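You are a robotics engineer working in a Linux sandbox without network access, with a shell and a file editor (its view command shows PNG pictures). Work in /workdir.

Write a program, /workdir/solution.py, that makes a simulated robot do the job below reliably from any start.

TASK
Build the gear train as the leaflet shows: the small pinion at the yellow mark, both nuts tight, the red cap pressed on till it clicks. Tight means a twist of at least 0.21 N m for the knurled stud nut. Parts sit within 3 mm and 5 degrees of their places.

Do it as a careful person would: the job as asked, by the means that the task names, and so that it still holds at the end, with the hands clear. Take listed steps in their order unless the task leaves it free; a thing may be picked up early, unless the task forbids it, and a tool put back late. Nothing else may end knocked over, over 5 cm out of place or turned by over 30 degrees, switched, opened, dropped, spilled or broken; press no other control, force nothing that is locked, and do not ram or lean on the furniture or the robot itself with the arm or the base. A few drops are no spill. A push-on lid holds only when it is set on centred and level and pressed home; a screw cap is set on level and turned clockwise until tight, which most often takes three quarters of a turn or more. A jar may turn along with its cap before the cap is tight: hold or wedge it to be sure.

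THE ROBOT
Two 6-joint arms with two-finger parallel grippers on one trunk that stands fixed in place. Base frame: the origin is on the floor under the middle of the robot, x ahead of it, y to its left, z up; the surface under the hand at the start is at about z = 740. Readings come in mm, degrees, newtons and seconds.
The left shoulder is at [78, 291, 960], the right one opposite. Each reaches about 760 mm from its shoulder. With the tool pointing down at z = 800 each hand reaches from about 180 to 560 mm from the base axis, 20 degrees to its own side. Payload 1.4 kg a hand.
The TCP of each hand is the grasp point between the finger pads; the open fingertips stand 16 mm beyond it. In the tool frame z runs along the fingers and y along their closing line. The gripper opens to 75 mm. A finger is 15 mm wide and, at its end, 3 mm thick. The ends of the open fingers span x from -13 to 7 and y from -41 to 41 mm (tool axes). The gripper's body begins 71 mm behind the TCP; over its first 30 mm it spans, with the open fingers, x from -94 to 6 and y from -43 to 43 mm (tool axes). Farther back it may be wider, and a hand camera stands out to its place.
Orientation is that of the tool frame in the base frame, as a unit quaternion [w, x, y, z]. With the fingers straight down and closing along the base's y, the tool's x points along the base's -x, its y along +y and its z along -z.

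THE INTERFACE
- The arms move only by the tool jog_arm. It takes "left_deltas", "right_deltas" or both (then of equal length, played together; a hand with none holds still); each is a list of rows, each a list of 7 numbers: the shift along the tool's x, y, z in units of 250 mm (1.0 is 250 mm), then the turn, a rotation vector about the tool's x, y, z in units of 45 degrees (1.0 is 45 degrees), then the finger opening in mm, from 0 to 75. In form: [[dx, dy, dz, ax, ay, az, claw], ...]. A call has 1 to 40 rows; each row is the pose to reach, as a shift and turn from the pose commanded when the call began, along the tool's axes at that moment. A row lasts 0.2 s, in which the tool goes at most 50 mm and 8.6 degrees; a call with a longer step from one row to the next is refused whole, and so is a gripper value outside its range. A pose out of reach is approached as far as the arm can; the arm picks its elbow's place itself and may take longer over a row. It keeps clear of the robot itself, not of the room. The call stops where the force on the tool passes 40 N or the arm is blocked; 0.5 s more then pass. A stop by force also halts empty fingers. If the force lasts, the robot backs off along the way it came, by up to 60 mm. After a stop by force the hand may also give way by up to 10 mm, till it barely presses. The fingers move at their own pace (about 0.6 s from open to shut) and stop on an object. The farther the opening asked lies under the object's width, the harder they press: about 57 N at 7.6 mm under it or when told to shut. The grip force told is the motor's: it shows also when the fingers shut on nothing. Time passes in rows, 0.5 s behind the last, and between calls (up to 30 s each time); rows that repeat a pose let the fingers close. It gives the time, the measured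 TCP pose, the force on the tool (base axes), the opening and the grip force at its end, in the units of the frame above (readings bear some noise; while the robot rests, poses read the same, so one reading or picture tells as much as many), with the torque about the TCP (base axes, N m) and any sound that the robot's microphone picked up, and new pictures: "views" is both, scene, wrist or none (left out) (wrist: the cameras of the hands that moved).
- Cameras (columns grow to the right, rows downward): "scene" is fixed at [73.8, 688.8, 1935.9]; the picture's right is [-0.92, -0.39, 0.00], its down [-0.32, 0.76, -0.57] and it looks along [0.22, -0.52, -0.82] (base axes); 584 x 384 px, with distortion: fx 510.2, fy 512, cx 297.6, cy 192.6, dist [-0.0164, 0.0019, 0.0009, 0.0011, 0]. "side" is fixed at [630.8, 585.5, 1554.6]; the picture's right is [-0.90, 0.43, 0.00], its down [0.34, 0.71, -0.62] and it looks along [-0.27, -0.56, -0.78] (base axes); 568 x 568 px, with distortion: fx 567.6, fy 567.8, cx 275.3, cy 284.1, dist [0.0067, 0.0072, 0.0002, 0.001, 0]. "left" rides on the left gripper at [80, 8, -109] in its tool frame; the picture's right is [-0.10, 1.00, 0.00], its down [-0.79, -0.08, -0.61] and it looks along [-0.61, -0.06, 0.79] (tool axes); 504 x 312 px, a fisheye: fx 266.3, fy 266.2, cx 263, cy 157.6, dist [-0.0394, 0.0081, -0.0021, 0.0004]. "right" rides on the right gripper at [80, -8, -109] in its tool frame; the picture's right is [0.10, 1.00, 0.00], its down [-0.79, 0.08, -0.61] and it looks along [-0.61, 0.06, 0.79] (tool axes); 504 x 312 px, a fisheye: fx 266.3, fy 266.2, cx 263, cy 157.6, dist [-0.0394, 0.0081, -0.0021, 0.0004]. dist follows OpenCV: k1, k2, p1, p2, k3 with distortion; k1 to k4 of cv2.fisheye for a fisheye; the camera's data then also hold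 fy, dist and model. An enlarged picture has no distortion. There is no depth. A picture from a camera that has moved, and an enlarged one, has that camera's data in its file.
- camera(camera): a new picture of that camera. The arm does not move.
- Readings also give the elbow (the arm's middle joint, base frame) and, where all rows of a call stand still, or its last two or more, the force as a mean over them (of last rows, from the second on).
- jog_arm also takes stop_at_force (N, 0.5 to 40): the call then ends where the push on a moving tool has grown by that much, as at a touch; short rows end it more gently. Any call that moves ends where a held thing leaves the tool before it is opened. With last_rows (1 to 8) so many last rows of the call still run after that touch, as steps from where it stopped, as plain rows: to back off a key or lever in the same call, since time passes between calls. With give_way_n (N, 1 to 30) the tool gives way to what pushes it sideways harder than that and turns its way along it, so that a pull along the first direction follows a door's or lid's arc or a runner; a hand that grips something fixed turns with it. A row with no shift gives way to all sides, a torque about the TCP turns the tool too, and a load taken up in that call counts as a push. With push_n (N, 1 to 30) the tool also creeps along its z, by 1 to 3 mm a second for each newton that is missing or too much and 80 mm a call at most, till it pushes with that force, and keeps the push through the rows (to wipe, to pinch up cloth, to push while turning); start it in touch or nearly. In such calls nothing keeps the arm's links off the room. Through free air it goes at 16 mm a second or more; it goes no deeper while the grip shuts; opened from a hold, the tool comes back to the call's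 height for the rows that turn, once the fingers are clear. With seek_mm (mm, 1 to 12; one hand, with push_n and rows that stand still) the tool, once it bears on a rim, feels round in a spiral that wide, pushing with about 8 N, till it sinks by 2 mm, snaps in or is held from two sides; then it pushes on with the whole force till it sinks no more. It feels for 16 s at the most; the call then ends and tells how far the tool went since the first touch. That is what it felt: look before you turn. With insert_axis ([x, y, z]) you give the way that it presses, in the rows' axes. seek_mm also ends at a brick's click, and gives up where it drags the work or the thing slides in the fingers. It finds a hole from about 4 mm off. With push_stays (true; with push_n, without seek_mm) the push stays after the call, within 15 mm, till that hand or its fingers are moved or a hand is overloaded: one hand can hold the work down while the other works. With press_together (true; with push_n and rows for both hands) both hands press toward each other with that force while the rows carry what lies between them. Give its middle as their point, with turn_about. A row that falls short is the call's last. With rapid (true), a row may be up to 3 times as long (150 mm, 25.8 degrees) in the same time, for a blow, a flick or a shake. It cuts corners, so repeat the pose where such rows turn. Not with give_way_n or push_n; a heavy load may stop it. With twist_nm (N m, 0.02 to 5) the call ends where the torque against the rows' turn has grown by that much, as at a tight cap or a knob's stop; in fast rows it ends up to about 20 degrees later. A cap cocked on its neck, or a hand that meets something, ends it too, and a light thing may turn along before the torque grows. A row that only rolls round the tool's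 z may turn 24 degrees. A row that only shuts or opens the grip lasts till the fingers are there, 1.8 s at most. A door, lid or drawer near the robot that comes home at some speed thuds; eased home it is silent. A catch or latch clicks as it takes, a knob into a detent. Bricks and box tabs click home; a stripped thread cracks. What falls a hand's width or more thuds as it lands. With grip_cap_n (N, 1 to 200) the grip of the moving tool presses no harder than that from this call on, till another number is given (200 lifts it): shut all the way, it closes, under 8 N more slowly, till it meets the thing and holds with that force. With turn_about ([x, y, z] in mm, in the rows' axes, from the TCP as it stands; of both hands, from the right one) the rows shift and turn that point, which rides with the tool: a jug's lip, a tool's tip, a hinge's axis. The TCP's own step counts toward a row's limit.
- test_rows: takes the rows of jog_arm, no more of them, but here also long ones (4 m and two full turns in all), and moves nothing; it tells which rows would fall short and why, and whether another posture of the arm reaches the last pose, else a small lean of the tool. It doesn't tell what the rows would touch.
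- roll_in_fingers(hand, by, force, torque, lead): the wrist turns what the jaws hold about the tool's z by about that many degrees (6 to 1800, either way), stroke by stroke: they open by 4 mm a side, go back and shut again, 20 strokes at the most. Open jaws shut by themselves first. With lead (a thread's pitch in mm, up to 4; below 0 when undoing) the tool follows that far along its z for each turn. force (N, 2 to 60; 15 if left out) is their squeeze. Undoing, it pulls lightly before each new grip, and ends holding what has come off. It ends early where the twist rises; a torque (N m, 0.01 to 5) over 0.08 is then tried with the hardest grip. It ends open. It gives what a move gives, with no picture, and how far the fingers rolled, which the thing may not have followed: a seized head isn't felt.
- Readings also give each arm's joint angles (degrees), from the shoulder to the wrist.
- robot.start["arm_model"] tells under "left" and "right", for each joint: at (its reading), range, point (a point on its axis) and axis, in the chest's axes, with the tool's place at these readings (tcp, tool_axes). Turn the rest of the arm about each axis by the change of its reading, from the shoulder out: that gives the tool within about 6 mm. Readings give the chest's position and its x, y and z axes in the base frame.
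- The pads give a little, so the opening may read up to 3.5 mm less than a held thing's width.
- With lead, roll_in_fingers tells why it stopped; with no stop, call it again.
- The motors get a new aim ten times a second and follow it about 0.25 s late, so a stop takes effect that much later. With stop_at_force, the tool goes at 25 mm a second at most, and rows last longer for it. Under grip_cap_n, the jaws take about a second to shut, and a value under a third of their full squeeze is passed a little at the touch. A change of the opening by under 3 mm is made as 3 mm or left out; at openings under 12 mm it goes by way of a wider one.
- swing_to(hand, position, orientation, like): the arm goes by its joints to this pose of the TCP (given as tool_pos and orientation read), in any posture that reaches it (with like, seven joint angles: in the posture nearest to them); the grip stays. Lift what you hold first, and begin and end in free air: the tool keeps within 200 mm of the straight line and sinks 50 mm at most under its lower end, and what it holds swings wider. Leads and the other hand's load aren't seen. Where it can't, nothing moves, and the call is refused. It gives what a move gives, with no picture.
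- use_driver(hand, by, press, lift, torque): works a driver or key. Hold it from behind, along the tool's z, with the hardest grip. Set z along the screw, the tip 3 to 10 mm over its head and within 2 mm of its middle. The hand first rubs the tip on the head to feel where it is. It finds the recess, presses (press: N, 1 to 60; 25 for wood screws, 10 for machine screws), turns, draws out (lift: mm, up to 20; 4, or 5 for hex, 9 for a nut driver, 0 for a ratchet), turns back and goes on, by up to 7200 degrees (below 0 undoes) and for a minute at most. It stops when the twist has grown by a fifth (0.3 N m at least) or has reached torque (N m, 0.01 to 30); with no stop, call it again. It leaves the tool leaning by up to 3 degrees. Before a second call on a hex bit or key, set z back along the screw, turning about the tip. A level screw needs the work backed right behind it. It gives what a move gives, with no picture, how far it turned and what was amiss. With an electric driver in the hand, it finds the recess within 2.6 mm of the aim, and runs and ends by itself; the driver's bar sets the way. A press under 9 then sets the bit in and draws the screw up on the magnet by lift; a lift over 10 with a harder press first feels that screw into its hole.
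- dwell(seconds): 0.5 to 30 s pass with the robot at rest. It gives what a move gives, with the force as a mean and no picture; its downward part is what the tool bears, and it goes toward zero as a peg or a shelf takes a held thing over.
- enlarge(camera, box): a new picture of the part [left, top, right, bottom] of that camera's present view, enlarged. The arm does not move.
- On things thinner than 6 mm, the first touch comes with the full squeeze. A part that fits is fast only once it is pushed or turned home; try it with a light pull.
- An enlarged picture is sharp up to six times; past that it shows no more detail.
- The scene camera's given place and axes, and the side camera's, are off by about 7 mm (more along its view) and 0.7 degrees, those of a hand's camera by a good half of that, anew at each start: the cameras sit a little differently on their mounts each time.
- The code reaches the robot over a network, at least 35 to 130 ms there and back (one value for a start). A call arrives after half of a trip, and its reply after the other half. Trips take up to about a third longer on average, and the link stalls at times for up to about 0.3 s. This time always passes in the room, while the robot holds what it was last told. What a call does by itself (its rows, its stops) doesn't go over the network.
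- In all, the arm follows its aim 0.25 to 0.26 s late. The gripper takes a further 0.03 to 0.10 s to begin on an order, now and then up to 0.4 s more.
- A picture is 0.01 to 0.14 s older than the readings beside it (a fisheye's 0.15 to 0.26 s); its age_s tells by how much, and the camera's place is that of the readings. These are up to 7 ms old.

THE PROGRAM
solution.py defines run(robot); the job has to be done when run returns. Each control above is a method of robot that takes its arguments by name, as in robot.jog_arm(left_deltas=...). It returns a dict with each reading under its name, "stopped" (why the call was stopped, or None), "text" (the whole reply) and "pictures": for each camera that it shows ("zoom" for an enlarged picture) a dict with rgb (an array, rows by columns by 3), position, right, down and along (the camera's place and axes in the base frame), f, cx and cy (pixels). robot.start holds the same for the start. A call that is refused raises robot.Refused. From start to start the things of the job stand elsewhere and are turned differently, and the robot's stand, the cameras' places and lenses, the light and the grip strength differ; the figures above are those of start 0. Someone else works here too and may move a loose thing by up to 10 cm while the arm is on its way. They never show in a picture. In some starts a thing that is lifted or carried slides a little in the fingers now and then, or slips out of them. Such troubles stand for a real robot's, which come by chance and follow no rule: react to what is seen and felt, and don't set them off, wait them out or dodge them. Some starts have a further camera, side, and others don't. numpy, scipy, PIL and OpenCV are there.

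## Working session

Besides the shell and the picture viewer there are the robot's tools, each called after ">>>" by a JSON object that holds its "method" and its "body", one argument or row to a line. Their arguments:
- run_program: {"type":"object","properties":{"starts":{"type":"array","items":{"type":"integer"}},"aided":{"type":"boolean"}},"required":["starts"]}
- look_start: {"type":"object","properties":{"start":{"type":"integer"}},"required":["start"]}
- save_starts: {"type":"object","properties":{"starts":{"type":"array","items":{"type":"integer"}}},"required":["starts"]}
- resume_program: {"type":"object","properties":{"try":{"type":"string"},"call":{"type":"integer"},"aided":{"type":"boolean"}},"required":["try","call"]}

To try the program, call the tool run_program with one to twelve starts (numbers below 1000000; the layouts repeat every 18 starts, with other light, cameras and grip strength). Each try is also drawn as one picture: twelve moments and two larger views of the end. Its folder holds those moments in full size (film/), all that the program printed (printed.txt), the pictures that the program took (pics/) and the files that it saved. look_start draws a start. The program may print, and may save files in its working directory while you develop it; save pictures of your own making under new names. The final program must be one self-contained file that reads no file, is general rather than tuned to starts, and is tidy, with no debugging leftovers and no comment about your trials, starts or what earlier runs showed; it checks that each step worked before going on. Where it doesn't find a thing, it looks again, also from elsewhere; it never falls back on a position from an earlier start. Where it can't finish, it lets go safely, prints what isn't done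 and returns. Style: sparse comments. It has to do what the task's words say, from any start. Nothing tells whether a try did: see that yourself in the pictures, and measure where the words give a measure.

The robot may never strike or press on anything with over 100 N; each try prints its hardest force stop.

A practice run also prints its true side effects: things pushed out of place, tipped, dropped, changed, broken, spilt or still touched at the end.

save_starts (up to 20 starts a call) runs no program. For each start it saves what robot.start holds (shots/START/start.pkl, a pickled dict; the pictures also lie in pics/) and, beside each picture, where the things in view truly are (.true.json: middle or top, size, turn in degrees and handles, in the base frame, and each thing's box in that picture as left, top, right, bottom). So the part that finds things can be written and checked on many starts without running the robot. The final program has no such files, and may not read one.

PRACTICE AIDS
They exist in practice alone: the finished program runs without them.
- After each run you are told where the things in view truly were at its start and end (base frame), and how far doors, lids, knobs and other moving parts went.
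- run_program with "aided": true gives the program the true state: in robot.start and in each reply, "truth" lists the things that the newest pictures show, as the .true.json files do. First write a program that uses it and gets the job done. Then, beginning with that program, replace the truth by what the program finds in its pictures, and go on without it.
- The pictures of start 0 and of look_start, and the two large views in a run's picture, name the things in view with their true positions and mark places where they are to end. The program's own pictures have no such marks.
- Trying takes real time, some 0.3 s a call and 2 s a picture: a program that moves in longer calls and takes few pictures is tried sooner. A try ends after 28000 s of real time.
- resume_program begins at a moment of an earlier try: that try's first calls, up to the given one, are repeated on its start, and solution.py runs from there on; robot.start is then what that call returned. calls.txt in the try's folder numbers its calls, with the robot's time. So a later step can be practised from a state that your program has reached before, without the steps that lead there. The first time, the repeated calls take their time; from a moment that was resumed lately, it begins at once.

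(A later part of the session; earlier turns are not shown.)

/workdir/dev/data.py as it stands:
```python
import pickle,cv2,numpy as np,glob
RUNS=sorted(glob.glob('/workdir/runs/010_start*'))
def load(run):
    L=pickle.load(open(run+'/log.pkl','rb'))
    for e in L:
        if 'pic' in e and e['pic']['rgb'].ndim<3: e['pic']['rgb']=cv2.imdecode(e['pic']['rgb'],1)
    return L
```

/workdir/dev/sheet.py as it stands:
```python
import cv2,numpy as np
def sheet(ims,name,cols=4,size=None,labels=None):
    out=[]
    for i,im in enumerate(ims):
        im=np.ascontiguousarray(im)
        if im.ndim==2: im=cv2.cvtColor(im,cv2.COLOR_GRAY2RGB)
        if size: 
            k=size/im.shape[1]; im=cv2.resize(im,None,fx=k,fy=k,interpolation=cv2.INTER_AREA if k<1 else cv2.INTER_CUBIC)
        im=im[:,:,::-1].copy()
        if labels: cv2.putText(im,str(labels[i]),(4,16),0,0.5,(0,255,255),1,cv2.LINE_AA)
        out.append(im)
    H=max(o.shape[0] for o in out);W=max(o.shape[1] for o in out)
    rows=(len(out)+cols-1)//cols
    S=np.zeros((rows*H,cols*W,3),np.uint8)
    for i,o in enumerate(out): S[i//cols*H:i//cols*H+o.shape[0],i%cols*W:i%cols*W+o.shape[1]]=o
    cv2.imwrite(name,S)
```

```bash
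cd /workdir && cat src/c_vision.py src/d_calib.py src/e_find.py
```

```text
# ---------------------------------------------------------------- vision

RAY = np.cumsum(np.minimum(0.4 * 1.18 ** np.arange(48), 4.0))


class View:
    """An undistorted picture with the pose of its camera."""

    def __init__(self, picture, camera):
        self.rgb, self.camera = picture["rgb"], camera
        self.f, self.centre = picture["f"], np.array([picture["cx"], picture["cy"]])
        self.size = np.array(self.rgb.shape[1::-1])
        self.light = self.rgb.astype(np.float32) + 16
        self.cache = {}

    def project(self, P):
        X = apply(inv(self.camera), P)
        return self.f * X[..., :2] / np.maximum(X[..., 2:], 1) + self.centre

    def ray(self, pixel):
        pixel = np.asarray(pixel, float)
        return np.concatenate([(pixel - self.centre) / self.f, np.ones_like(pixel[..., :1])], -1) @ self.camera[:3, :3].T

    def on_level(self, pixel, z):
        ray = self.ray(pixel)
        return self.camera[:3, 3] + ray * (z - self.camera[2, 3]) / np.minimum(ray[..., 2:], -0.02)

    def shows(self, pixel, border=3):
        return ((pixel > border) & (pixel < self.size - 1 - border)).all(-1)

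    def pixels_per_mm(self, P):
        return self.f / np.maximum(apply(inv(self.camera), P)[..., 2], 20)

    def sample(self, pixels, blur):
        blur = round(blur * 2) / 2 + 0.25
        if blur not in self.cache:
            self.cache[blur] = cv2.GaussianBlur(self.light, (0, 0), blur)
        pixels = pixels.astype(np.float32)
        return cv2.remap(self.cache[blur], pixels[..., 0], pixels[..., 1], cv2.INTER_LINEAR,
                         borderMode=cv2.BORDER_REPLICATE)

    def edge_maps(self, shrink):
        """How clearly an edge with each of eight normals runs through each pixel of the shrunk picture."""
        if ("maps", shrink) not in self.cache:
            small = np.log(cv2.GaussianBlur(self.light, (0, 0), 0.6 * shrink)[::shrink, ::shrink])
            gx, gy = (cv2.Sobel(small, cv2.CV_32F, 1 - k, k) / 8 for k in (0, 1))
            xx, xy, yy = (gx * gx).sum(2), (gx * gy).sum(2), (gy * gy).sum(2)
            strength = np.sqrt(xx + yy)
            normal = 0.5 * np.arctan2(2 * xy, xx - yy)
            strength = strength / (strength + cv2.GaussianBlur(strength, (0, 0), 2.5) + 0.04)
            maps = [strength * (np.cos(normal - k * np.pi / 8) ** 8 - 0.27) for k in range(8)]
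            self.cache["maps", shrink] = np.array([cv2.GaussianBlur(m, (0, 0), 0.6) for m in maps], np.float32)
        return self.cache["maps", shrink]


def hidden(P, eye, things):
    steps = P[:, None] + unit(eye - P)[:, None] * RAY[:, None]
    out = np.zeros(len(P), bool)
    for shape, T in things:
        out |= shape.inside(apply(inv(T), steps)).any(1)
    return out


def seen_edges(view, shape, T, hiders=()):
    eye = view.camera[:3, 3]
    E = shape.edges(apply(inv(T), eye))
    E = E[view.shows(view.project(apply(T, E[:, :3])))]
    own = [] if isinstance(shape, Fingers) else [(shape, T)]
    return E[~hidden(apply(T, E[:, :3]), eye, own + list(hiders))]


def in_picture(view, E, T):
    """Pixels and unit normals of edge rows."""
    u = view.project(apply(T, E[:, :3]))
    t = unit(view.project(apply(T, E[:, :3] + 0.1 * E[:, 3:6])) - u)
    n = np.c_[-t[:, 1], t[:, 0]]
    redder = ((view.project(apply(T, E[:, :3] + 0.1 * E[:, 6:])) - u) * n).sum(1)
    return u, np.where(redder[:, None] < 0, -n, n)


def find_edges(view, E, T, reach):
    """Looks along each edge's normal; gives the pixel found, the normal and whether there was an edge."""
    u, n = in_picture(view, E, T)
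    span = np.clip(reach * np.median(view.pixels_per_mm(apply(T, E[:, :3]))), 2.5, 90)
    blur, step = max(0.7, span / 12), max(0.5, span / 16)
    s = np.arange(-np.ceil(span / step) - 2, np.ceil(span / step) + 3) * step
    across = u[:, None] + s[None, :, None] * n[:, None]
    colour = sum(view.sample(across + o * (n @ [[0, 1], [-1, 0]])[:, None], blur) for o in (-1.5, 0, 1.5)) / 3
    redness = np.log(colour[..., 0] / colour[..., 1])
    contrast = norm((colour[:, 2:] - colour[:, :-2]) / colour.mean(1, keepdims=True))
    response = np.where(E[:, 6:].any(1)[:, None], 2.5 * (redness[:, 2:] - redness[:, :-2]), contrast)
    response *= (blur + 0.5) / (2 * step)
    a, b, c = response[:, :-2], response[:, 1:-1], response[:, 2:]
    s = s[2:-2]
    peaks = np.where((b >= a) & (b >= c) & (b > 0.045), np.sqrt(np.abs(b)) * np.exp(-(s / span) ** 2), 0)
    pick = np.arange(len(u)), peaks.argmax(1)
    a, b, c = a[pick], b[pick], c[pick]
    offset = s[pick[1]] + step * np.clip((a - c) / (2 * (a - 2 * b + c) - 1e-9), -1, 1)
    return u + offset[:, None] * n, n, peaks[pick] > 0


def sweep(view, shape, poses, reach, hiders=(), grain=0.45):
    """The best of the poses, each slid across the picture by up to reach; gives its score, pose and pixel shift."""
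    scale = view.pixels_per_mm(poses[0][:3, 3])
    shrink = max(1, int(round(scale * grain)))
    maps, r = view.edge_maps(shrink), int(reach * scale / shrink) + 1
    if ("padded", shrink, r) not in view.cache:
        view.cache["padded", shrink, r] = np.pad(maps, ((0, 0), (r, r + 1), (r, r + 1)))
    maps = view.cache["padded", shrink, r]
    best = (-1.0, poses[0], np.zeros(2))
    for T in poses:
        E = seen_edges(view, shape, T, hiders)
        if len(E) < 20:
            continue
        u, n = in_picture(view, E, T)
        total = np.zeros((2 * r + 1, 2 * r + 1), np.float32)
        for (x, y), k in zip(np.rint(u / shrink).astype(int), np.rint(heading(n.T) / np.pi * 8).astype(int) % 8):
            total += maps[k, y:y + 2 * r + 1, x:x + 2 * r + 1]
        y, x = np.unravel_index(total.argmax(), total.shape)
        score = total[y, x] / (len(E) + 20)
        if score > best[0]:
            best = (score, T, np.array([x - r, y - r], float) * shrink)
    return best


def slide(view, T, shift, normal, anchor=(0, 0, 0)):
    """Moves a pose within a plane so that its anchor point moves by so many pixels."""
    p, eye = apply(T, anchor), view.camera[:3, 3]
    ray = view.ray(view.project(p) + shift)
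    return moved(T, eye + ray * ((p - eye) @ normal) / (ray @ normal) - p)


class Fit:
    """Refines a pose against the picture's edges.

    sigma gives how far the pose may be off the prior: degrees about, then mm along, the axes of the frame 'about'.
    """

    def __init__(self, views, shape, T, sigma, reaches, hiders=(), about=None, prior=None):
        prior = T if prior is None else prior
        about = frame(prior[:3, 3]) if about is None else about
        stiffness = np.diag(1 / (np.array(sigma) * np.repeat([DEG, 1], 3)) ** 2)
        self.shape, self.pose, self.support, self.count, self.information = shape, T, 0.0, 0, stiffness * 0
        for reach in reaches:
            found = [(v, E, *find_edges(v, E, self.pose, reach)) for v in views
                     for E in [seen_edges(v, shape, self.pose, hiders)] if len(E)]
            if not found:
                return
            for k in range(4):
                r, J, scale, good = (np.concatenate(a) for a in zip(*(self.rows(about, *f) for f in found)))
                spread = np.maximum(0.6, scale * reach / (1.5 if k < 2 else 4))
                weight = good / (1 + (r / spread) ** 2) ** 2 / np.maximum(spread, 0.15 * scale) ** 2 / 4
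                self.information = J.T @ (J * weight[:, None])
                off = inv(about) @ self.pose @ inv(prior) @ about
                off = np.r_[turn_of(off), off[:3, 3]]
                d = -np.linalg.solve(self.information + stiffness, J.T @ (weight * r) + stiffness @ off)
                self.pose = about @ frame(d[3:], turn(d[:3])) @ inv(about) @ self.pose
            self.count = len(r)
            self.support = np.mean(good & (np.abs(r) < np.maximum(0.9, 0.25 * scale)))

    def rows(self, about, view, E, pixel, n, good):
        P = apply(self.pose, E[:, :3])
        X = apply(inv(view.camera), P)
        r = ((view.project(P) - pixel) * n).sum(1)
        g = np.c_[n, -(n * X[:, :2]).sum(1) / X[:, 2]] * (view.f / X[:, 2:])
        g = g @ view.camera[:3, :3].T @ about[:3, :3]
        return r, np.c_[np.cross(apply(inv(about), P), g), g], view.f / X[:, 2], good


# ---------------------------------------------------------------- calibration

def twist(T):
    return np.r_[turn_of(T), T[:3, 3]]


def gravity_load(q):
    """About how much the arm's weight loads each joint; 1 is stretched out level."""
    pitch = np.cumsum(q[1:4])
    hand = rot(1, pitch[2]) @ rot(0, q[4]) @ rot(2, q[5]) @ [0.06, 0, 0.6]
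    wrist = hand[0] + 0.7 * np.sin(pitch[2])
    elbow = 0.4 * wrist + np.sin(pitch[1] - 0.24)
    return np.array([0, 0.5 * elbow + 0.9 * np.sin(pitch[0]), elbow, wrist, -hand[1], 0])


class Calibration:
    """Where one hand truly is, given its readings.

    Unknowns, all found from pictures of the plate: joint offsets, joint sag, the mount's tilt and height, and a
    small twist at the tool.
    """
    mean = np.r_[np.zeros(6), 0, 0.3, 0, 1.0, 1.0, 0, 0, -0.4, 0, np.zeros(6)]
    spread = np.r_[0.6, 1.2, 1.2, 2, 1.5, 2.5, 0.01, 0.5, 0.5, 0.6, 0.7, 0.01, 0.3, 0.4, 1.5, [0.2] * 3, [0.7] * 3]
    slack = np.r_[np.array([0.2, 0.2, 0.3]) * DEG, 0.7, 0.8, 0.7]

    def __init__(self, side):
        self.side, self.x, self.sightings = side, self.mean.copy(), []

    def terms(self, x):
        pivot = frame(shoulder(self.side))
        mount = pivot @ frame(UP * x[14], turn([x[12] * DEG, x[13] * DEG, 0])) @ inv(pivot)
        return x[:6] * DEG, x[6:12] * DEG, mount, frame(x[18:], turn(x[15:18] * DEG))

    def true_pose(self, q, terms=None):
        offset, sag, mount, tool = terms or self.terms(self.x)
        return mount @ forward(self.side, q + offset + sag * gravity_load(q)) @ tool

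    def joints(self, T):
        offset, sag, mount, tool = self.terms(self.x)
        q = inverse(self.side, inv(mount) @ T @ inv(tool)) - offset
        return q - sag * gravity_load(q - sag * gravity_load(q))

    def add(self, q, plate_in_hand, information):
        covariance = np.linalg.inv(information + 1e-4 * np.eye(6)) + np.diag(self.slack ** 2)
        self.sightings.append((q, plate_in_hand, np.linalg.cholesky(np.linalg.inv(covariance)).T))

    def misfit(self, x, plate):
        terms = self.terms(x)
        r = [W @ twist(inv(self.true_pose(q, terms)) @ plate @ inv(seen)) for q, seen, W in self.sightings]
        return np.concatenate([v / (1 + v @ v / 12) ** 0.25 for v in r] + [(x - self.mean) / self.spread])


def calibrate(calibrations, plate):
    """Adjusts the hands' calibrations and the plate's place together; gives the plate's pose."""
    def plate_at(y):
        return frame([y[0], y[1], Plate.level], rot(2, y[2] * DEG))

    y, n = np.r_[plate[:2, 3], heading(plate[:, 0]) / DEG], len(Calibration.mean)
    for _ in range(10):
        blocks, misfits = [], []
        for k, c in enumerate(calibrations):
            r = c.misfit(c.x, plate_at(y))
            J = np.zeros((len(r), 3 + n * len(calibrations)))
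            for i, e in enumerate(np.eye(3 + n) * 1e-4):
                J[:, i if i < 3 else i + k * n] = (c.misfit(c.x + e[3:], plate_at(y + e[:3])) - r) / 1e-4
            blocks.append(J)
            misfits.append(r)
        J, r = np.vstack(blocks), np.concatenate(misfits)
        step = np.linalg.solve(J.T @ J + 1e-6 * np.eye(J.shape[1]), J.T @ r)
        y = y - step[:3]
        for k, c in enumerate(calibrations):
            c.x = c.x - step[3 + k * n:3 + (k + 1) * n]
        if norm(J @ step) < 0.3:
            break
    return plate_at(y)


# ---------------------------------------------------------------- finding parts

def round_spots(view, level=TABLE + 22, scale=1.4):
    """Pixels at which level circles of a bore's size show, best first."""
    corners = view.on_level(np.array([[0, 0], [0, 1], [1, 0], [1, 1]]) * view.size, level)[:, :2]
    low, high = np.maximum(corners.min(0), [130, -600]), np.minimum(corners.max(0), [790, 600])
    if (high - low < 30).any():
        return []
    x, y = np.meshgrid(*(np.arange(a, b, 1 / scale) for a, b in zip(low, high)))
    pixels = view.project(np.dstack([x, y, x * 0 + level]))
    flat = np.log(view.sample(pixels, 0.5 * view.pixels_per_mm([*(low + high) / 2, level]) / scale))
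    gx, gy = (cv2.Sobel(flat, cv2.CV_32F, 1 - k, k) / 8 for k in (0, 1))
    xx, xy, yy = (gx * gx).sum(2), (gx * gy).sum(2), (gy * gy).sum(2)
    damp = view.shows(pixels) / (xx + yy + 0.04 ** 2)
    a, b = ((xx - yy) * damp).astype(np.float32), (2 * xy * damp).astype(np.float32)
    u, v = np.meshgrid(*[np.arange(-16, 17) / scale] * 2)
    angle, score = 2 * np.arctan2(v, u), 0
    for radius in (5.6, 8.4):
        band = np.exp(-0.5 * ((np.hypot(u, v) - radius) / 0.7) ** 2)
        score = np.maximum(score, sum(cv2.filter2D(m, -1, band * f(angle) / band.sum()) for m, f in ((a, np.cos), (b, np.sin))))
    peaks = (score > 0.2) & (score >= cv2.dilate(score, np.ones((9, 9))))
    return pixels[peaks][np.argsort(-score[peaks])][:45]


def turns(shape, yaw=0.0):
    return yaw + (np.arange(4) / 4 * shape.pitch if shape.pitch else np.zeros(1))


def tint(view, shape, T):
    """Brightness, redness and blueness of a part's top against what is around it, and the surround's own blueness."""
    a = np.linspace(0, 2 * np.pi, 24, endpoint=False)
    circle = np.c_[np.cos(a), np.sin(a), 0 * a]
    if isinstance(shape, Bar):
        top, around = circle * [44, 10, 0] + UP * 10, circle * [95, 45, 0]
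    else:
        top = circle * (shape.outer[-1, 0] + shape.bore[-1, 0]) / 2 + UP * shape.height
        around = circle * (shape.radius + 22) + UP * shape.height / 2
    own, rest = (np.median(np.log(view.sample(view.project(apply(T, P))[None], 0.7)[0]) @ [[0, 1, 0], [1, -1, -1], [0, 0, 1]], 0)
                 for P in (top, around))
    return np.r_[own - rest, rest[2], rest[1]]


def parts_in(view, hiders, kinds):
    """Upright parts in a picture, as (score, kind, pose)."""
    spots, found = round_spots(view), []
    for kind in kinds:
        shape = SHAPES[kind]
        places = [view.on_level(s, TABLE + shape.height) - UP * shape.height for s in spots]
        for p in places:
            if kind == "tie bar":
                mates = [m for m in places if abs(norm(m - p) - 52) < 4]
                poses = [frame(c, rot(2, heading(m - p) + a * DEG)) for m in mates for c in (p, m) for a in (-1.5, 0, 1.5)]
            else:
                poses = [frame(p, rot(2, a)) for a in turns(shape)]
            if poses:
                score, T, shift = sweep(view, shape, poses, 3, hiders)
                if score > 0.07:
                    found.append((score, kind, slide(view, T, shift, UP, UP * shape.height * 0.7)))
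    return sorted(found, key=lambda f: -f[0])


def green_patch(view):
    """Middle, heading of the long side, and area of the largest green patch, taken to lie at the plate's height."""
    smooth = cv2.GaussianBlur(view.light, (0, 0), 1.5)
    redness = np.log(smooth[..., 0] / smooth[..., 1])
    green = (redness < min(np.percentile(redness, 70) - 0.24, 0.03)) & (smooth[..., 1] > 1.06 * smooth[..., 2])
    count, labels = cv2.connectedComponents(cv2.morphologyEx(green.astype(np.uint8), cv2.MORPH_OPEN, np.ones((5, 5))))
    best = None
    for k in range(1, count):
        points = view.on_level(np.argwhere(labels == k)[::5, ::-1], Plate.level)[:, :2].astype(np.float32)
        area = 5 * (view.pixels_per_mm(np.c_[points, np.full(len(points), Plate.level)]) ** -2).sum()
        if len(points) > 100 and (best is None or area > best[2]):
            middle, (w, h), angle = cv2.minAreaRect(points)
            best = np.array([*middle, Plate.level]), (angle + 90 * (h > w)) * DEG, area
    return best


def fit_plate(views, guess, hiders, tool, doubt):
    """The plate's pose in pictures from one spot; doubt is how far, in mm, the guess may be off."""
    sigma = [2, 2, 2.5] + [max(doubt, 4)] * 3
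    reaches = [r for r in (40, 28, 18, 12, 8, 5, 3) if r <= doubt]
    rough = Fit(views[:1], Plate(False), guess, sigma, reaches, hiders, tool)
    return Fit(views, Plate(), rough.pose, sigma, [2, 1.2, 0.7], hiders, tool, guess)


def fit_fingers(picture, mount, opening):
    """The camera's true place in the tool frame, and how well the fingers' outline bore it out."""
    view, fingers = View(picture, mount), Fingers(opening)
    _, T, shift = sweep(view, fingers, [frame(mount[:3, 2] * d) for d in np.arange(-18, 19, 1.5)], 16, grain=0.6)
    fit = Fit([view], fingers, slide(view, T, shift, mount[:3, 2]), [0.4] * 3 + [5] * 3, [2, 1, 0.5, 0.3], (), mount, frame())
    return inv(fit.pose) @ mount, fit.support
```

```bash
cd /workdir && cat src/f_arm.py src/g_plan.py && cat dev/lib.py
```

```text
# ---------------------------------------------------------------- one arm

class Setback(Exception):
    """A step went wrong in a way that calls for a fresh look."""


# Fine moves end with each joint turning this way, so that friction and backlash always act alike.
APPROACH = np.array([1, 1, 1, -1, 1, 1])
FRICTION = np.array([0.3, 0.65, 0.55, 0.45, 0.3, 0.35]) * DEG
RUN_UP = np.array([1.2, 2.2, 1.8, 1.8, 1.2, 1.8]) * DEG
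CRUISE = TABLE + 135


def camera_axes(picture):
    U, _, V = np.linalg.svd(np.c_[picture["right"], picture["down"], picture["along"]])
    return U @ V


class Arm:
    def __init__(self, robot, name):
        self.robot, self.name, self.side = robot, name, 1 if name == "left" else -1
        self.calibration = Calibration(self.side)
        self.note(robot.start)
        self.command, self.exact, self.claw = self.reading, False, 75.0
        self.lag = APPROACH * FRICTION
        self.lens = robot.start["pictures"][name]
        self.mount = inv(self.reading) @ frame(self.lens["position"], camera_axes(self.lens))

    def note(self, reply):
        attitude = Rotation.from_quat(np.roll(reply[self.name + "_orientation"], -1)).as_matrix()
        self.reading = frame(reply[self.name + "_tool_pos"], attitude)
        self.q = inverse(self.side, self.reading)
        self.opening, self.force = reply[self.name + "_grip_width"], np.array(reply[self.name + "_ft_force"])
        self.reply = reply

    @property
    def pose(self):
        return self.calibration.true_pose(self.q)

    @property
    def fingers(self):
        return Fingers(self.opening), self.pose

    def rows(self, poses, claws):
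        steps = [twist(inv(self.command) @ T) for T in poses]
        return [[*map(float, s[3:] / 250), *map(float, s[:3] / (45 * DEG)), float(c)] for s, c in zip(steps, claws)]

    def follow(self, path, claws=None, **options):
        """Plays joint angles row by row; tells whether they ran to their end."""
        poses = [forward(self.side, q) for q in path]
        claws = [self.claw] * len(poses) if claws is None else claws
        for k in range(0, len(poses), 40):
            rows = self.rows(poses[k:k + 40], claws[k:k + 40])
            self.note(self.robot.jog_arm(**{self.name + "_deltas": rows}, **options))
            self.command, self.claw = poses[k:k + 40][-1], claws[k:k + 40][-1]
            log_move(self, options)  # DEV
            if self.reply["stopped"] or "out of reach" in self.reply["text"]:
                self.command, self.exact = self.reading, False
                return False
        return True

    def ramp(self, goal, start=None, speed=1.0, straight=False, least=1):
        """Joint rows from start to goal that begin and end softly."""
        start = inverse(self.side, self.command) if start is None else start
        A, B = forward(self.side, start), forward(self.side, goal)
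        fine = np.linspace(0, 1, 25)
        path = start + fine[:, None] * (goal - start)
        if straight:
            lined = np.array([inverse(self.side, frame(blend(A, B, s)[:3, 3], forward(self.side, q)[:3, :3]))
                              for s, q in zip(fine, path)])
            if all(joint_margin(q) > -3 * DEG for q in lined) and np.abs(np.diff(lined, axis=0)).max() < 20 * DEG:
                path = lined
        poses = [forward(self.side, q) for q in path]
        steps = np.array([twist(inv(a) @ b) for a, b in zip(poses, poses[1:])])
        cost = np.r_[0, np.cumsum(np.maximum(norm(steps[:, 3:]) / 28, norm(steps[:, :3]) / (5 * DEG)) + 1e-6)]
        t = np.linspace(0, 1, max(least, int(np.ceil(cost[-1] / speed + 0.8 * np.sqrt(cost[-1])))) + 1)[1:]
        return list(np.array([np.interp(t * t * (3 - 2 * t) * cost[-1], cost, j) for j in path.T]).T)

    def joints(self, T):
        q = self.calibration.joints(T)
        if joint_margin(q) < -2 * DEG:
            raise Setback("a pose is out of reach")
        return q

    def route(self, waypoints, speed=1.0):
        path = [inverse(self.side, self.command)]
        for q in waypoints:
            path += self.ramp(q, path[-1], speed, straight=True)
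        return path[1:]

    def go(self, *poses, speed=1.0):
        if not self.follow(self.route([self.joints(T) for T in poses], speed)):
            raise Setback("a move was stopped")

    def settle(self, T, via=(), speed=1.0, gain=0.7):
        """Comes to rest at T from a little above, and learns how far the joints trail their command there."""
        goal = self.joints(T)
        run_up = goal + self.lag - APPROACH * RUN_UP
        path = self.route([self.joints(V) for V in via] + [run_up], speed)
        path += [goal + self.lag - APPROACH * RUN_UP * s for s in (1, 0.8, 0.6, 0.42, 0.27, 0.15, 0.06, 0, 0)]
        if not self.follow(path):
            raise Setback("a move was stopped")
        self.lag = self.lag + gain * (goal - self.q)

    def lower(self, poses, **options):
        """Goes on from where settle ended, through true poses."""
        return self.follow([self.joints(T) + self.lag for T in poses], **options)

    def grip(self, claw, force=None):
        options = {"grip_cap_n": force} if force else {}
        return self.follow([inverse(self.side, self.command)] * 3, [claw] * 3, **options)

    def resync(self):
        """After a stop the commanded pose is only roughly known; this pins it down again, in free air."""
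        if not self.exact:
            x, y, z, w = Rotation.from_matrix(self.command[:3, :3]).as_quat()
            try:
                self.note(self.robot.swing_to(hand=self.name, position=self.command[:3, 3].tolist(),
                                              orientation=[w, x, y, z], like=list(self.reply[self.name + "_joint angles"])))
                self.exact = not self.reply["stopped"]
                log_move(self, "resync")  # DEV
            except self.robot.Refused:
                pass

    def picture(self, a, b, half):
        """A square picture round the ray (a, b, 1) of the camera."""
        def pixel(a, b):
            r = np.hypot(a, b) + 1e-9
            angle = np.arctan(r)
            scale = angle * np.polyval([*self.lens["dist"][::-1], 1], angle ** 2) / r
            return self.lens["f"] * a * scale + self.lens["cx"], self.lens["fy"] * b * scale + self.lens["cy"]

        height, width = self.lens["rgb"].shape[:2]
        (u0, v0), (u1, v1) = pixel(a - half, b), pixel(a + half, b)
        v, u0 = np.clip((v0 + v1) / 2, 8, height - 8), np.clip(u0, 0, width - 60)
        box = [u0, v - 8, np.clip(u1, u0 + 60, width), v + 8]
        reply = self.robot.enlarge(camera=self.name, box=[int(round(c)) for c in box])
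        log_picture(self, reply)  # DEV
        return reply["pictures"]["zoom"]

    def view(self, point, radius):
        camera = self.pose @ self.mount
        x, y, z = apply(inv(camera), point)
        z = max(z, 40)
        return View(self.picture(x / z, y / z, np.clip(radius / z, 0.17, 1.0)), camera)


# ---------------------------------------------------------------- planning

class Kind:
    """How a kind of part is held: its width there, how far above its foot the fingers end, and the squeeze."""

    def __init__(self, name, width, clear, squeeze):
        self.name, self.shape, self.width, self.clear, self.squeeze = name, SHAPES[name], width, clear, squeeze


KINDS = {k.name: k for k in (
    Kind("bush", 16, 20, 15), Kind("pinion", 35, 2.5, 20), Kind("short spacer", 25, 2.5, 15),
    Kind("long spacer", 25, 8, 15), Kind("double gear", 35, 16, 45), Kind("brass gear", 30, 14.5, 45),
    Kind("tie bar", 28, 2, 30), Kind("nut", 28, 6, 20), Kind("cap", 19, 4, 20))}
PAD_TIP = np.array([1.5, 0, 16])


def grasp(kind, yaw, tilt, along=0.0):
    """The tool's pose in the frame of an upright part."""
    R = tool_axes(yaw, tilt)
    return frame(np.array([along, 0, kind.clear + 5.6 * abs(np.sin(tilt))]) - R @ PAD_TIP, R)


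def hand_points(side, opening):
    """Points on the skin of fingers, gripper body and camera, in the tool frame."""
    points = []
    for z, x, thick in ((16, -5, 3), (4, -15, 5), (-11, -25, 8), (-25, -35, 13), (-45, -55, 22), (-62, -75, 26)):
        points += [(a, s * (opening / 2 + t), z) for a in np.linspace(7, x, 2 if z > 0 else 4) for t in (0, thick) for s in (-1, 1)]
    points += [(x, y, z) for x in np.linspace(-94, 8, 6) for y in np.linspace(-50, 50, 7) for z in (-71, -105)]
    points += [(80 + x, 8 * side + y, -109 + z) for x in (-16, 0, 18) for y in (-15, 0, 15) for z in (-18, 14)]
    points += [(x, y, -112) for x in (20, 35, 50) for y in (-12, 12)]
    return np.array(points, float)


def block(T, half, radius, top):
    """An obstacle standing on the table: a rounded rectangle up to the height top."""
    return [*T[:2, 3], heading(T[:, 0]), *half, radius, top]


def blocks_of(kind, T):
    shape, z = kind.shape, T[2, 3]
    if isinstance(shape, Bar):
        return [block(T, (58, 4), 10, z + shape.height)]
    if abs(T[2, 2]) < 0.9:
        return [block(T @ frame(UP * shape.height / 2), (0, 0), np.hypot(shape.radius, shape.height / 2), TABLE + 2 * shape.radius)]
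    if T[2, 2] < 0:
        return [block(T, (0, 0), shape.radius + 3, z)]
    margin = 4.8 if shape.pitch else 0.2
    wide = shape.outer[shape.outer[:, 0] >= shape.radius - 0.1, 1].max()
    return [block(T, (0, 0), shape.radius + margin, z + wide), block(T, (0, 0), kind.width / 2, z + shape.height)]


PLATFORM = block(frame(), (165, 480), 0, 865)


def clearance(P, blocks):
    x, y, yaw, hx, hy, radius, top = np.array(blocks, float).T
    dx, dy, c, s = P[:, :1] - x, P[:, 1:2] - y, np.cos(yaw), np.sin(yaw)
    aside = np.hypot(np.maximum(np.abs(c * dx + s * dy) - hx, 0), np.maximum(np.abs(c * dy - s * dx) - hy, 0)) - radius
    return np.maximum(aside, P[:, 2:] - top).min()


def pose_cost(arm, T, skin, blocks, need=4.0):
    """How awkward it is to come down to T from cruising height; infinite where it can't be done."""
    q = arm.calibration.joints(T)
    margin = joint_margin(q)
    if margin < 4 * DEG or joint_margin(arm.calibration.joints(raised(T, max(CRUISE - T[2, 3], 20)))) < 1 * DEG:
        return np.inf
    P = apply(T, skin)
    room = min(clearance(P, blocks), P[skin[:, 2] < -20, 2].min() - TABLE - 5)
    if room < need:
        return np.inf
    return (q[5] / 1.2) ** 2 + (q[4] / 0.6) ** 2 + 3 * max(0, 1 - margin / (14 * DEG)) ** 2 + 4 * max(0, 1 - room / 15) ** 2


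def bearing(arm, p):
    return heading(p[:3] - shoulder(arm.side))


def viewpoint(arm, spot, distance, blocks, yaw=0.0, least_slant=10):
    """A tool pose from which the camera sees the spot clear of the fingers."""
    skin = hand_points(arm.side, 75)
    for far in (1.0, 1.15, 1.3, 1.5):
        for slant in range(least_slant, 50, 5):
            R = tool_axes(bearing(arm, spot) + yaw, (slant - 7) * DEG)
            T = frame(spot - R @ (arm.mount[:3, 3] + far * distance * unit(arm.mount[:3, :3] @ [0, -0.58, 1])), R)
            if T[2, 3] > CRUISE - 10 and np.isfinite(pose_cost(arm, T, skin, blocks, 15)) and arm.calibration.joints(T)[3] < 81 * DEG:
                return T
    return None
import sys;sys.path.insert(0,'/workdir/dev')
import glob,time,pickle
for _f in sorted(glob.glob('/workdir/src/*.py')): exec(compile(open(_f).read(),_f,'exec'))
from data import load,RUNS
from sheet import sheet
np.set_printoptions(precision=2,suppress=True,linewidth=170)
def camT(pic):
    M=np.c_[pic['right'],pic['down'],pic['along']];U,_,V=np.linalg.svd(M);return frame(pic['position'],U@V)
def nominal_mount(side):
    M=np.c_[[-0.1*side,1,0],[-0.79,-0.08*side,-0.61],[-0.61,-0.06*side,0.79]];U,_,V=np.linalg.svd(M);return frame([80,8*side,-109],U@V)
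def draw(view,items,k=1.,gamma=.7,reach=None,im=None):
    if im is None: im=cv2.resize((255*(view.rgb/255.)**gamma).astype(np.uint8),None,fx=k,fy=k,interpolation=cv2.INTER_CUBIC)
    for shape,T,hiders in items:
        E=seen_edges(view,shape,T,hiders)
        if not len(E): continue
        u,n=in_picture(view,E,T);m,_,good=find_edges(view,E,T,reach or .5);r=np.abs(((u-m)*n).sum(1));sc=view.pixels_per_mm(apply(T,E[:,:3]))
        for p,g,e,s in zip((u+.5)*k-.5,good,r,sc):
            cv2.circle(im,tuple(int(v*16) for v in p),16,(255,0,0) if not g else (0,255,255) if e<max(.9,.25*s) else (255,0,255),-1,cv2.LINE_AA,4)
    return im
```

View /workdir/start0/pics/000_side.png

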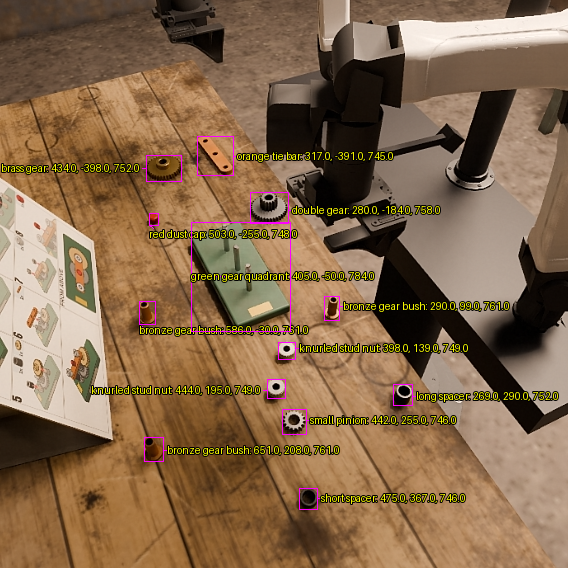

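```bash
cd /workdir && cat dev/ex7.py dev/base.py dev/t7.py dev/t9.py dev/t10.py dev/data.py dev/sheet.py; ls runs runs/011_* | head -80; ls shots/0 shots/0/*
```

```text
def run(robot):
    th=robot.start['truth'];C=[np.array(t['centre']) for t in th if 'quad' in t['name']][0]
    LOG.append(dict(kind='start',C=C,truth=th))
    a=A(robot,'left');b=A(robot,'right');b.swing([290,-450,1000],toolR(0));n='left';sh=np.array([60,300])
    shot(a,0,-.1,.4,'fingers')
    yaw=np.degrees(np.arctan2(*(C[:2]-sh)[::-1]))
    for tilt in range(10,45,3):
        R=toolR(yaw,tilt);p=np.array([C[0],C[1],770])-R@(CAM[n]+np.array([-.2,0,.98])*330);q0=ik(n,p,R)
        if ok(q0,12): break
    a.swing(p,R);print(np.degrees(q0),p)
    cam=robot.start['pictures'][n];he=qR(robot.start[n+'_orientation']).T@np.c_[cam['right'],cam['down'],cam['along']]
    def fine(q):
        if not ok(q,2): return False
        p,R=fk(n,q);c=p+R@CAM[n];X=(np.array([C[0],C[1],775])-c)@(R@he)
        return p[2]>870 and c[2]>900 and c[0]>190 and p[0]<C[0]+110 and abs(X[0]/X[2])<.9 and -.62<X[1]/X[2]<.15
    cur=[q0]
    def go(qs,tag):
        rows=[]
        for q in qs:
            m=int(np.ceil(max(np.abs(q-cur[0]).max()/np.radians(3),.01)));rows+=[(*fk(n,cur[0]+(q-cur[0])*i/m),75) for i in range(1,m+1)]*1;rows+=[rows[-1]];cur[0]=q
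        while rows: a.rows(rows[:40]);rows=rows[40:]
        if tag: aim(a,[C[0],C[1],775],135,tag);LOG[-1]['cq']=qs
    for j,span in enumerate((30,25,30,40,45,110)):
        e=np.eye(6)[j];vals=[v for v in np.radians(np.linspace(-span,span,41)) if fine(q0+e*v)]
        vals=np.linspace(vals[0],vals[-1],8);go([q0+e*vals[0]],None)
        for v in list(vals[1:])+list(vals[-2::-2]): go([q0+e*v],'sweep%d'%j)
        go([q0],None)
        if j in (0,1,3,5):
            st=np.radians((.25,.5,0,.4,0,.6)[j]);go([q0-e*.06,q0],'loop%d'%j)
            for k in list(range(1,7))+list(range(5,-1,-1)): go([q0-e*st*k],'loop%d'%j)
    rng=np.random.default_rng(0);k=0
    for it in range(100000):
        R=toolR(yaw+rng.uniform(-80,80),rng.uniform(-5,45))@Rx(rng.uniform(-.3,.3));p=np.array([C[0],C[1],770])-R@(CAM[n]+np.array([rng.uniform(-.6,0),rng.uniform(-.5,.5),1])*rng.uniform(200,360))
        q=ik(n,p,R)
        if q is None or not all(fine(q+np.radians(3)*s) for s in (0,1,-1)) or not all(fk(n,cur[0]+(q-cur[0])*t)[0][2]>865 for t in (.25,.5,.75)): continue
        s=rng.choice([-1,1],6)
        if not ok(q-s*.06,1): continue
        go([q-s*.06,q],'rand');k+=1
        if k==36: break
    for e in LOG:
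        if 'pic' in e: e['pic']['rgb']=cv2.imencode('.png',e['pic']['rgb'])[1]
    save()
import numpy as np, cv2, pickle, time
from scipy.spatial.transform import Rotation as Rot
np.set_printoptions(precision=2,suppress=True,linewidth=160)
def rv(v): return Rot.from_rotvec(np.asarray(v,float)).as_matrix()
def vr(R): return Rot.from_matrix(R).as_rotvec()
def qR(q): return Rot.from_quat([q[1],q[2],q[3],q[0]]).as_matrix()
DOWN=np.diag([-1.,1,-1])
def toolR(yaw,tilt=0):
    return rv([0,0,np.radians(yaw)])@rv([0,-np.radians(tilt),0])@DOWN
LOG=[]
class A:
    def __init__(s,robot,n):
        s.r=robot;s.n=n;s.upd(robot.start);s.cp=s.p.copy();s.cR=s.R.copy();s.g=75
    def upd(s,r):
        s.last=r
        s.p=np.array(r[s.n+'_tool_pos']);s.R=qR(r[s.n+'_orientation']);s.q=np.array(r[s.n+'_joint angles']);s.f=np.array(r[s.n+'_ft_force']);s.w=r[s.n+'_grip_width'];s.t=np.array(r[s.n+'_torque'])
    def rows(s,poses,**k):
        rows=[list(s.cR.T@(p-s.cp)/250)+list(vr(s.cR.T@R)/np.radians(45))+[g] for p,R,g in poses]
        r=s.r.jog_arm(**{s.n+'_deltas':[[float(x) for x in w] for w in rows]},**k)
        s.cp,s.cR,s.g=poses[-1][0].copy(),poses[-1][1].copy(),poses[-1][2]
        s.upd(r)
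        LOG.append(dict(kind='move',arm=s.n,cp=s.cp,cR=s.cR,r={a:b for a,b in r.items() if a!='pictures'}))
        s.extra=[l for l in r['text'].split('\n') if not any(l.startswith(k) for k in ['time','left_','right_','chest','left joints','right joints'])]
        if r['stopped'] or 'out of reach' in r['text']:
            print('STOP',r['stopped'],s.extra);s.cp,s.cR=s.p.copy(),s.R.copy()
        return r
    def go(s,p,R=None,g=None,step=35,hold=1,**k):
        p=np.array(p,float);R=s.cR if R is None else R;g=s.g if g is None else g
        w=vr(s.cR.T@R)
        n=int(max(1,np.ceil(np.linalg.norm(p-s.cp)/step),np.ceil(np.degrees(np.linalg.norm(w))/7)))
        poses=[(s.cp+(p-s.cp)*i/n,s.cR@rv(w*i/n),g) for i in range(1,n+1)]+[(p,R,g)]*hold
        while poses:
            r=s.rows(poses[:40],**k);poses=poses[40:]
        return r
    def swing(s,p,R):
        q=Rot.from_matrix(R).as_quat()
        try: r=s.r.swing_to(hand=s.n,position=[float(x) for x in p],orientation=[float(q[i]) for i in (3,0,1,2)])
        except s.r.Refused as e: print('refused',p,e);return None
        s.cp,s.cR=np.array(p,float),R.copy();s.upd(r)
        LOG.append(dict(kind='move',arm=s.n,cp=s.cp,cR=s.cR,r={a:b for a,b in r.items() if a!='pictures'}))
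        if r['stopped']: print('STOP',r['stopped'])
        return r
    def show(s,tag=''):
        print(tag,s.n,'t',s.last['time'],'cmd',s.cp,'err',s.p-s.cp,'rot',np.degrees(vr(s.R@s.cR.T)),'q',s.q,'f',s.f,'tq',s.t,'w',s.w)
    def pic(s,tag=''):
        r=s.r.camera(camera=s.n)
        LOG.append(dict(kind='pic',tag=tag,arm=s.n,p=s.p,R=s.R,q=s.q,w=s.w,pic=r['pictures'][s.n],truth=r.get('truth')))
        s.cam=r['pictures'][s.n]
        return s.cam
    def zoom(s,box,tag=''):
        box=np.clip(box,0,[504,312,504,312]);r=s.r.enlarge(camera=s.n,box=[int(round(b)) for b in box])
        LOG.append(dict(kind='zoom',tag=tag,arm=s.n,p=s.p,R=s.R,q=s.q,w=s.w,box=box,pic=r['pictures']['zoom'],truth=r.get('truth')))
        return r['pictures']['zoom']
def save(): pickle.dump(LOG,open('log.pkl','wb'))
def proj(c,P):
    d=np.atleast_2d(P)-c['position'];x=d@c['right'];y=d@c['down'];z=d@c['along']
    if c.get('model')=='fisheye':
        r=np.hypot(x,y)+1e-9;t=np.arctan2(r,z);k=c['dist'];td=t*(1+k[0]*t**2+k[1]*t**4+k[2]*t**6+k[3]*t**8)
        a,b=x/r*td,y/r*td
    else: a,b=x/z,y/z
    return np.c_[c['f']*a+c['cx'],c.get('fy',c['f'])*b+c['cy']]
from ba import *
MOUNT=pickle.load(open('dev/mount.pkl','rb'));CAL=pickle.load(open('dev/cal.pkl','rb'))
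def views(tags,runs=RUNS):
  for r in runs:
    L=load(r);k=r[-2:]
    for e in L:
        if e['kind']=='zoom' and e['tag'] in tags:
            side=1 if e['arm']=='left' else -1;c=Calibration(side);c.x=CAL[k][0 if side==1 else 1]
            G=CAL[k][3]@inv(CAL[k][2]);G[2,3]=0
            tool=G@c.true_pose(inverse(side,frame(e['p'],e['R'])))
            yield k,e,View(e['pic'],tool@MOUNT[k,side]),[(Fingers(e['w']),tool)],L[0]['truth']
def bush(g,_=0):
    rb,ct,rf,hf,cf,R=g
    return Turned([(13,0),(13,hf),(R,hf+.01),(R,42-ct),(R-ct,42)],[(rb,0),(rb,42)],[(rb,42),(R-ct,42),(R,42-ct),(R,hf),(13-cf,hf),(13,hf-cf),(13,rf)],[(R,hf+1,40)])
def pinion(g,_=0):
    rb,c=g[:2]
    return Turned([(g[2],0),(g[2],12)],[(rb+c,0),(rb,c),(rb,12-c),(rb+c,12)],[(rb,12-c),(rb+c,12),(rb,c)],(),[(16,12,*g[2:6])])
def spacer(h):
    def f(g,_=0):
        rb,c,co,cb=g
        return Turned([(12.5-cb,0),(12.5,cb),(12.5,h-co),(12.5-co,h)],[(rb+c,0),(rb,c),(rb,h-c),(rb+c,h)],[(rb,h-c),(rb+c,h),(12.5-co,h),(12.5,h-co),(12.5,cb),(rb,c)],[(12.5,1.5,h-1.5)])
    return f
def nut(g,_=0):
    rb,c,rt,r2,z2,rk,zk=g
    return Turned([(10,0),(10,zk-.5),(rk,zk),(rk,z2-.5),(r2,z2),(rt,18)],[(rb,0),(rb,18-c),(rb+c,18)],[(rb,18-c),(rb+c,18),(rt,18),(r2,z2),(rk,zk)],[(rk,zk+1,16)])
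def double(g,_=0):
    rb,c=g[:2]
    return Turned([(g[6],0),(g[6],12),(g[2]+2,12.01),(g[2]+2,34),(g[2],37)],[(rb,0),(rb,37-c),(rb+c,37)],[(rb,37-c),(rb+c,37)],(),[(16,37,*g[2:6]),(36,g[10],*g[6:10])])
def brass(g,_=0):
    rb,c,R,co=g[:4]
    return Turned([(g[4],0),(g[4],12),(R,12.01),(R,24-co),(R-co,24)],[(rb,0),(rb,24-c),(rb+c,24)],[(rb,24-c),(rb+c,24),(R-co,24),(R,24-co),(R,g[8])],[(R,13,22.5)],[(36,g[8],*g[4:8])])
def cap(g,_=0):
    rt,r2,z2,rk,zk=g
    return Turned([(rk,0),(rk,z2-.5),(r2,z2),(rt,16)],[(-1,0),(-1,16)],[(rt,16),(r2,z2),(rk,zk)],[(rk,1,13)])
def bar(g,_=0): return Bar(*g)
M={'bronze gear bush':(bush,[5.2,1,.6,4,.6,7.9],[.5,.5,.5,.5,.3,.1]),
'small pinion':(pinion,[8.2,1,13.5,1.7,16.8,.3],[.3,.5,.5,.5,1,.5]),
'short spacer':(spacer(13),[8.4,1,1,.5],[.5,.5,.5,.5]),'long spacer':(spacer(25),[8.4,1,1,.5],[.5,.5,.5,.5]),
'knurled stud nut':(nut,[5.2,1,12.6,13.4,17.2,13.8,6.5],[.5,.5,.5,.5,.5,.2,2]),
'double gear':(double,[8.2,1,13.5,1.7,16.8,.3,33.5,2,36.8,.3,12],[.3,.5,.5,.5,1,.5,.5,.5,1,.5,.3]),
'brass gear':(brass,[8.1,1,15,.7,33.2,1.7,36.2,.05,12],[.3,.5,1,.5,.5,.5,1,.5,.3]),
'red dust cap':(cap,[7,9,14,9.3,.3],[1,1,1,.2,.5]),'orange tie bar':(bar,[68,14,6,13,5.3,1.2],[.3,.3,2,2,.5,.5])}
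if __name__=='__main__':
  ALL=list(views(M));ims=[];RES={}
  for tag,(make,g,gs) in M.items():
    if sys.argv[1:] and sys.argv[1] not in tag: continue
    sh=make(np.array(g,float));insts=[]
    for k,e,v,hid,truth in ALL:
        if e['tag']!=tag: continue
        P0=frame([*e['P'][:2],TABLE])
        turns=np.arange(0,2*np.pi,2*DEG) if tag.endswith('bar') else np.arange(5)*sh.pitch/5 if sh.pitch else [0]
        sc,T,sft=sweep(v,sh,[frame(P0[:3,3]+UP*dz,rot(2,a)) for a in turns for dz in ((-3,2) if len(turns)>10 else (-4,0,4))],14,hid)
        T=slide(v,T,sft,UP,UP*sh.height*.7);sig=[.7,.7,10 if sh.period else .01,20,20,2.5]
        pr=lambda T:frame([*T[:2,3],TABLE],T[:3,:3])
        f=Fit([v],sh,T,sig,[2,1.2,.8,.5] if tag.endswith('bar') else [1.2,.8,.5],hid,prior=pr(T))
        if tag=='double gear':
            f=max((Fit([v],sh,f.pose@frame(R=rot(2,j*10*DEG)),sig,[.8,.5],hid,prior=pr(T)@frame(R=rot(2,j*10*DEG))) for j in range(9)),key=lambda f:f.support);T=f.pose
        insts.append(dict(views=[(v,0,hid)],T=f.pose,prior=pr(frame(T[:3,3],rot(2,heading(T[:,0])))),sigma=sig,about=frame(T[:3,3]),support=f.support,sc=sc,P0=P0))
        v.cache={}
    good=[I for I in insts if I['sc']>.09]
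    g,sd=ba(make,g,gs,good,[.8,.6,.5,.4,.4,.3,.3],False);RES[tag]=g
    D=np.array([np.r_[I['T'][:3,3]-I['P0'][:3,3],turn_of(frame(R=I['T'][:3,:3]@rot(2,-heading(I['T'][:,0]))))[:2]/DEG] for I in good])
    print(tag,len(good),len(insts),g,'\n  score',np.percentile([I['sc'] for I in insts],[0,10,50]),'sup',np.percentile([I['support'] for I in good],[0,10,50]),'err',D.mean(0),D.std(0))
    for I in good[1:5] if tag[0] in 'o' or tag[:3]=='bra' else []:
        v,_,hid=I['views'][0];im=draw(v,[(make(g),I['T'],hid)],1.5,reach=.3);c=(v.project(apply(I['T'],UP*sh.height/2))*1.5).astype(int).clip(190,756-190);ims.append(im[c[1]-190:c[1]+190,c[0]-190:c[0]+190])
    print('  ',' '.join('%s:%.1f'%(k,I['T'][2,3]-740) for I,k in zip(insts,[k for k,e,*_ in ALL if e['tag']==tag])))
    for I in insts: I['views'][0][0].cache={}
  sheet(ims,'pics/a.png',4);pickle.dump(RES,open('dev/parts.pkl','wb'))
from t7 import *
NAME={'bronze gear bush':'bush','small pinion':'pinion','short spacer':'short spacer','long spacer':'long spacer','double gear':'double gear','brass gear':'brass gear','orange tie bar':'tie bar','knurled stud nut':'nut','red dust cap':'cap'}
if __name__=='__main__':
  OUT=[];t0=time.time();part=int(sys.argv[1])
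  for i,(k,e,v,hid,truth) in enumerate(views(['survey'],RUNS[part::2])):
    spots=round_spots(v);tr=[]
    for t in truth:
        if t['name'] in NAME:
            sh=SHAPES[NAME[t['name']]];P=np.array([*t['centre'][:2],TABLE+sh.height]);u=v.project(P)
            vis=v.shows(u,15) and not hidden(P[None],v.camera[:3,3],hid)[0]
            d=norm(v.on_level(spots,P[2])-P) if len(spots) else np.array([99])
            tr.append((NAME[t['name']],P,vis,(d.min(),d.argmin())))
    F=[(s,kind,T,tint(v,SHAPES[kind],T)) for s,kind,T in parts_in(v,hid,SHAPES)]
    OUT.append((k,i,len(spots),tr,F))
  print(time.time()-t0,len(OUT));pickle.dump(OUT,open(f'dev/det{part}.pkl','wb'))
from lib import *
O=pickle.load(open('dev/det0.pkl','rb'))+pickle.load(open('dev/det1.pkl','rb'))
print('spots',np.percentile([o[2] for o in O],[10,50,90]))
for kind in SHAPES:
    vis=[(o,t) for o in O for t in o[3] if t[0]==kind and t[2]]
    hit=[max([f for f in o[4] if f[1]==kind and norm(f[2][:2,3]-t[1][:2])<14],key=lambda f:f[0],default=None) for o,t in vis]
    ok=[h for h in hit if h]
    fp=[f for o in O for f in o[4] if f[1]==kind and not any(norm(f[2][:2,3]-t[1][:2])<(80 if t[0]=='tie bar' else 45) for t in o[3])]
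    print(kind,len(vis),'spot miss',sum(t[3][0]>14 for o,t in vis),'hit',len(ok),'score',np.percentile([h[0] for h in ok],[0,10,50]),'fp',len(fp),np.sort([f[0] for f in fp])[::-1][:4],'\n    tint',*np.percentile([h[3] for h in ok],[0,5,50,95,100],axis=0).T[:4])
import pickle,cv2,numpy as np,glob
RUNS=sorted(glob.glob('/workdir/runs/010_start*'))
def load(run):
    L=pickle.load(open(run+'/log.pkl','rb'))
    for e in L:
        if 'pic' in e and e['pic']['rgb'].ndim<3: e['pic']['rgb']=cv2.imdecode(e['pic']['rgb'],1)
    return L
import cv2,numpy as np
def sheet(ims,name,cols=4,size=None,labels=None):
    out=[]
    for i,im in enumerate(ims):
        im=np.ascontiguousarray(im)
        if im.ndim==2: im=cv2.cvtColor(im,cv2.COLOR_GRAY2RGB)
        if size: 
            k=size/im.shape[1]; im=cv2.resize(im,None,fx=k,fy=k,interpolation=cv2.INTER_AREA if k<1 else cv2.INTER_CUBIC)
        im=im[:,:,::-1].copy()
        if labels: cv2.putText(im,str(labels[i]),(4,16),0,0.5,(0,255,255),1,cv2.LINE_AA)
        out.append(im)
    H=max(o.shape[0] for o in out);W=max(o.shape[1] for o in out)
    rows=(len(out)+cols-1)//cols
    S=np.zeros((rows*H,cols*W,3),np.uint8)
    for i,o in enumerate(out): S[i//cols*H:i//cols*H+o.shape[0],i%cols*W:i%cols*W+o.shape[1]]=o
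    cv2.imwrite(name,S)
runs:
002_start17
003_start17
004_start17
005_start17
006_start17
007_start17
007_start4
008_start17
008_start4
008_start9
009_start4
010_start18
010_start19
010_start20
010_start21
010_start23
010_start24
010_start25
010_start26
010_start27
010_start29
010_start30
010_start31
011_start20
011_start23
011_start31

runs/011_start20:
calls.txt
film
film.png
log.pkl
pics
printed.txt
solution.py

runs/011_start23:
calls.txt
film
film.png
log.pkl
pics
printed.txt
solution.py

runs/011_start31:
calls.txt
film
film.png
log.pkl
pics
printed.txt
solution.py
shots/0/start.pkl

shots/0:
pics
start.pkl

shots/0/pics:
000_left.json
000_left.png
000_left.true.json
000_right.json
000_right.png
000_right.true.json
000_scene.json
000_scene.png
000_scene.true.json
000_side.json
000_side.png
000_side.true.json
```

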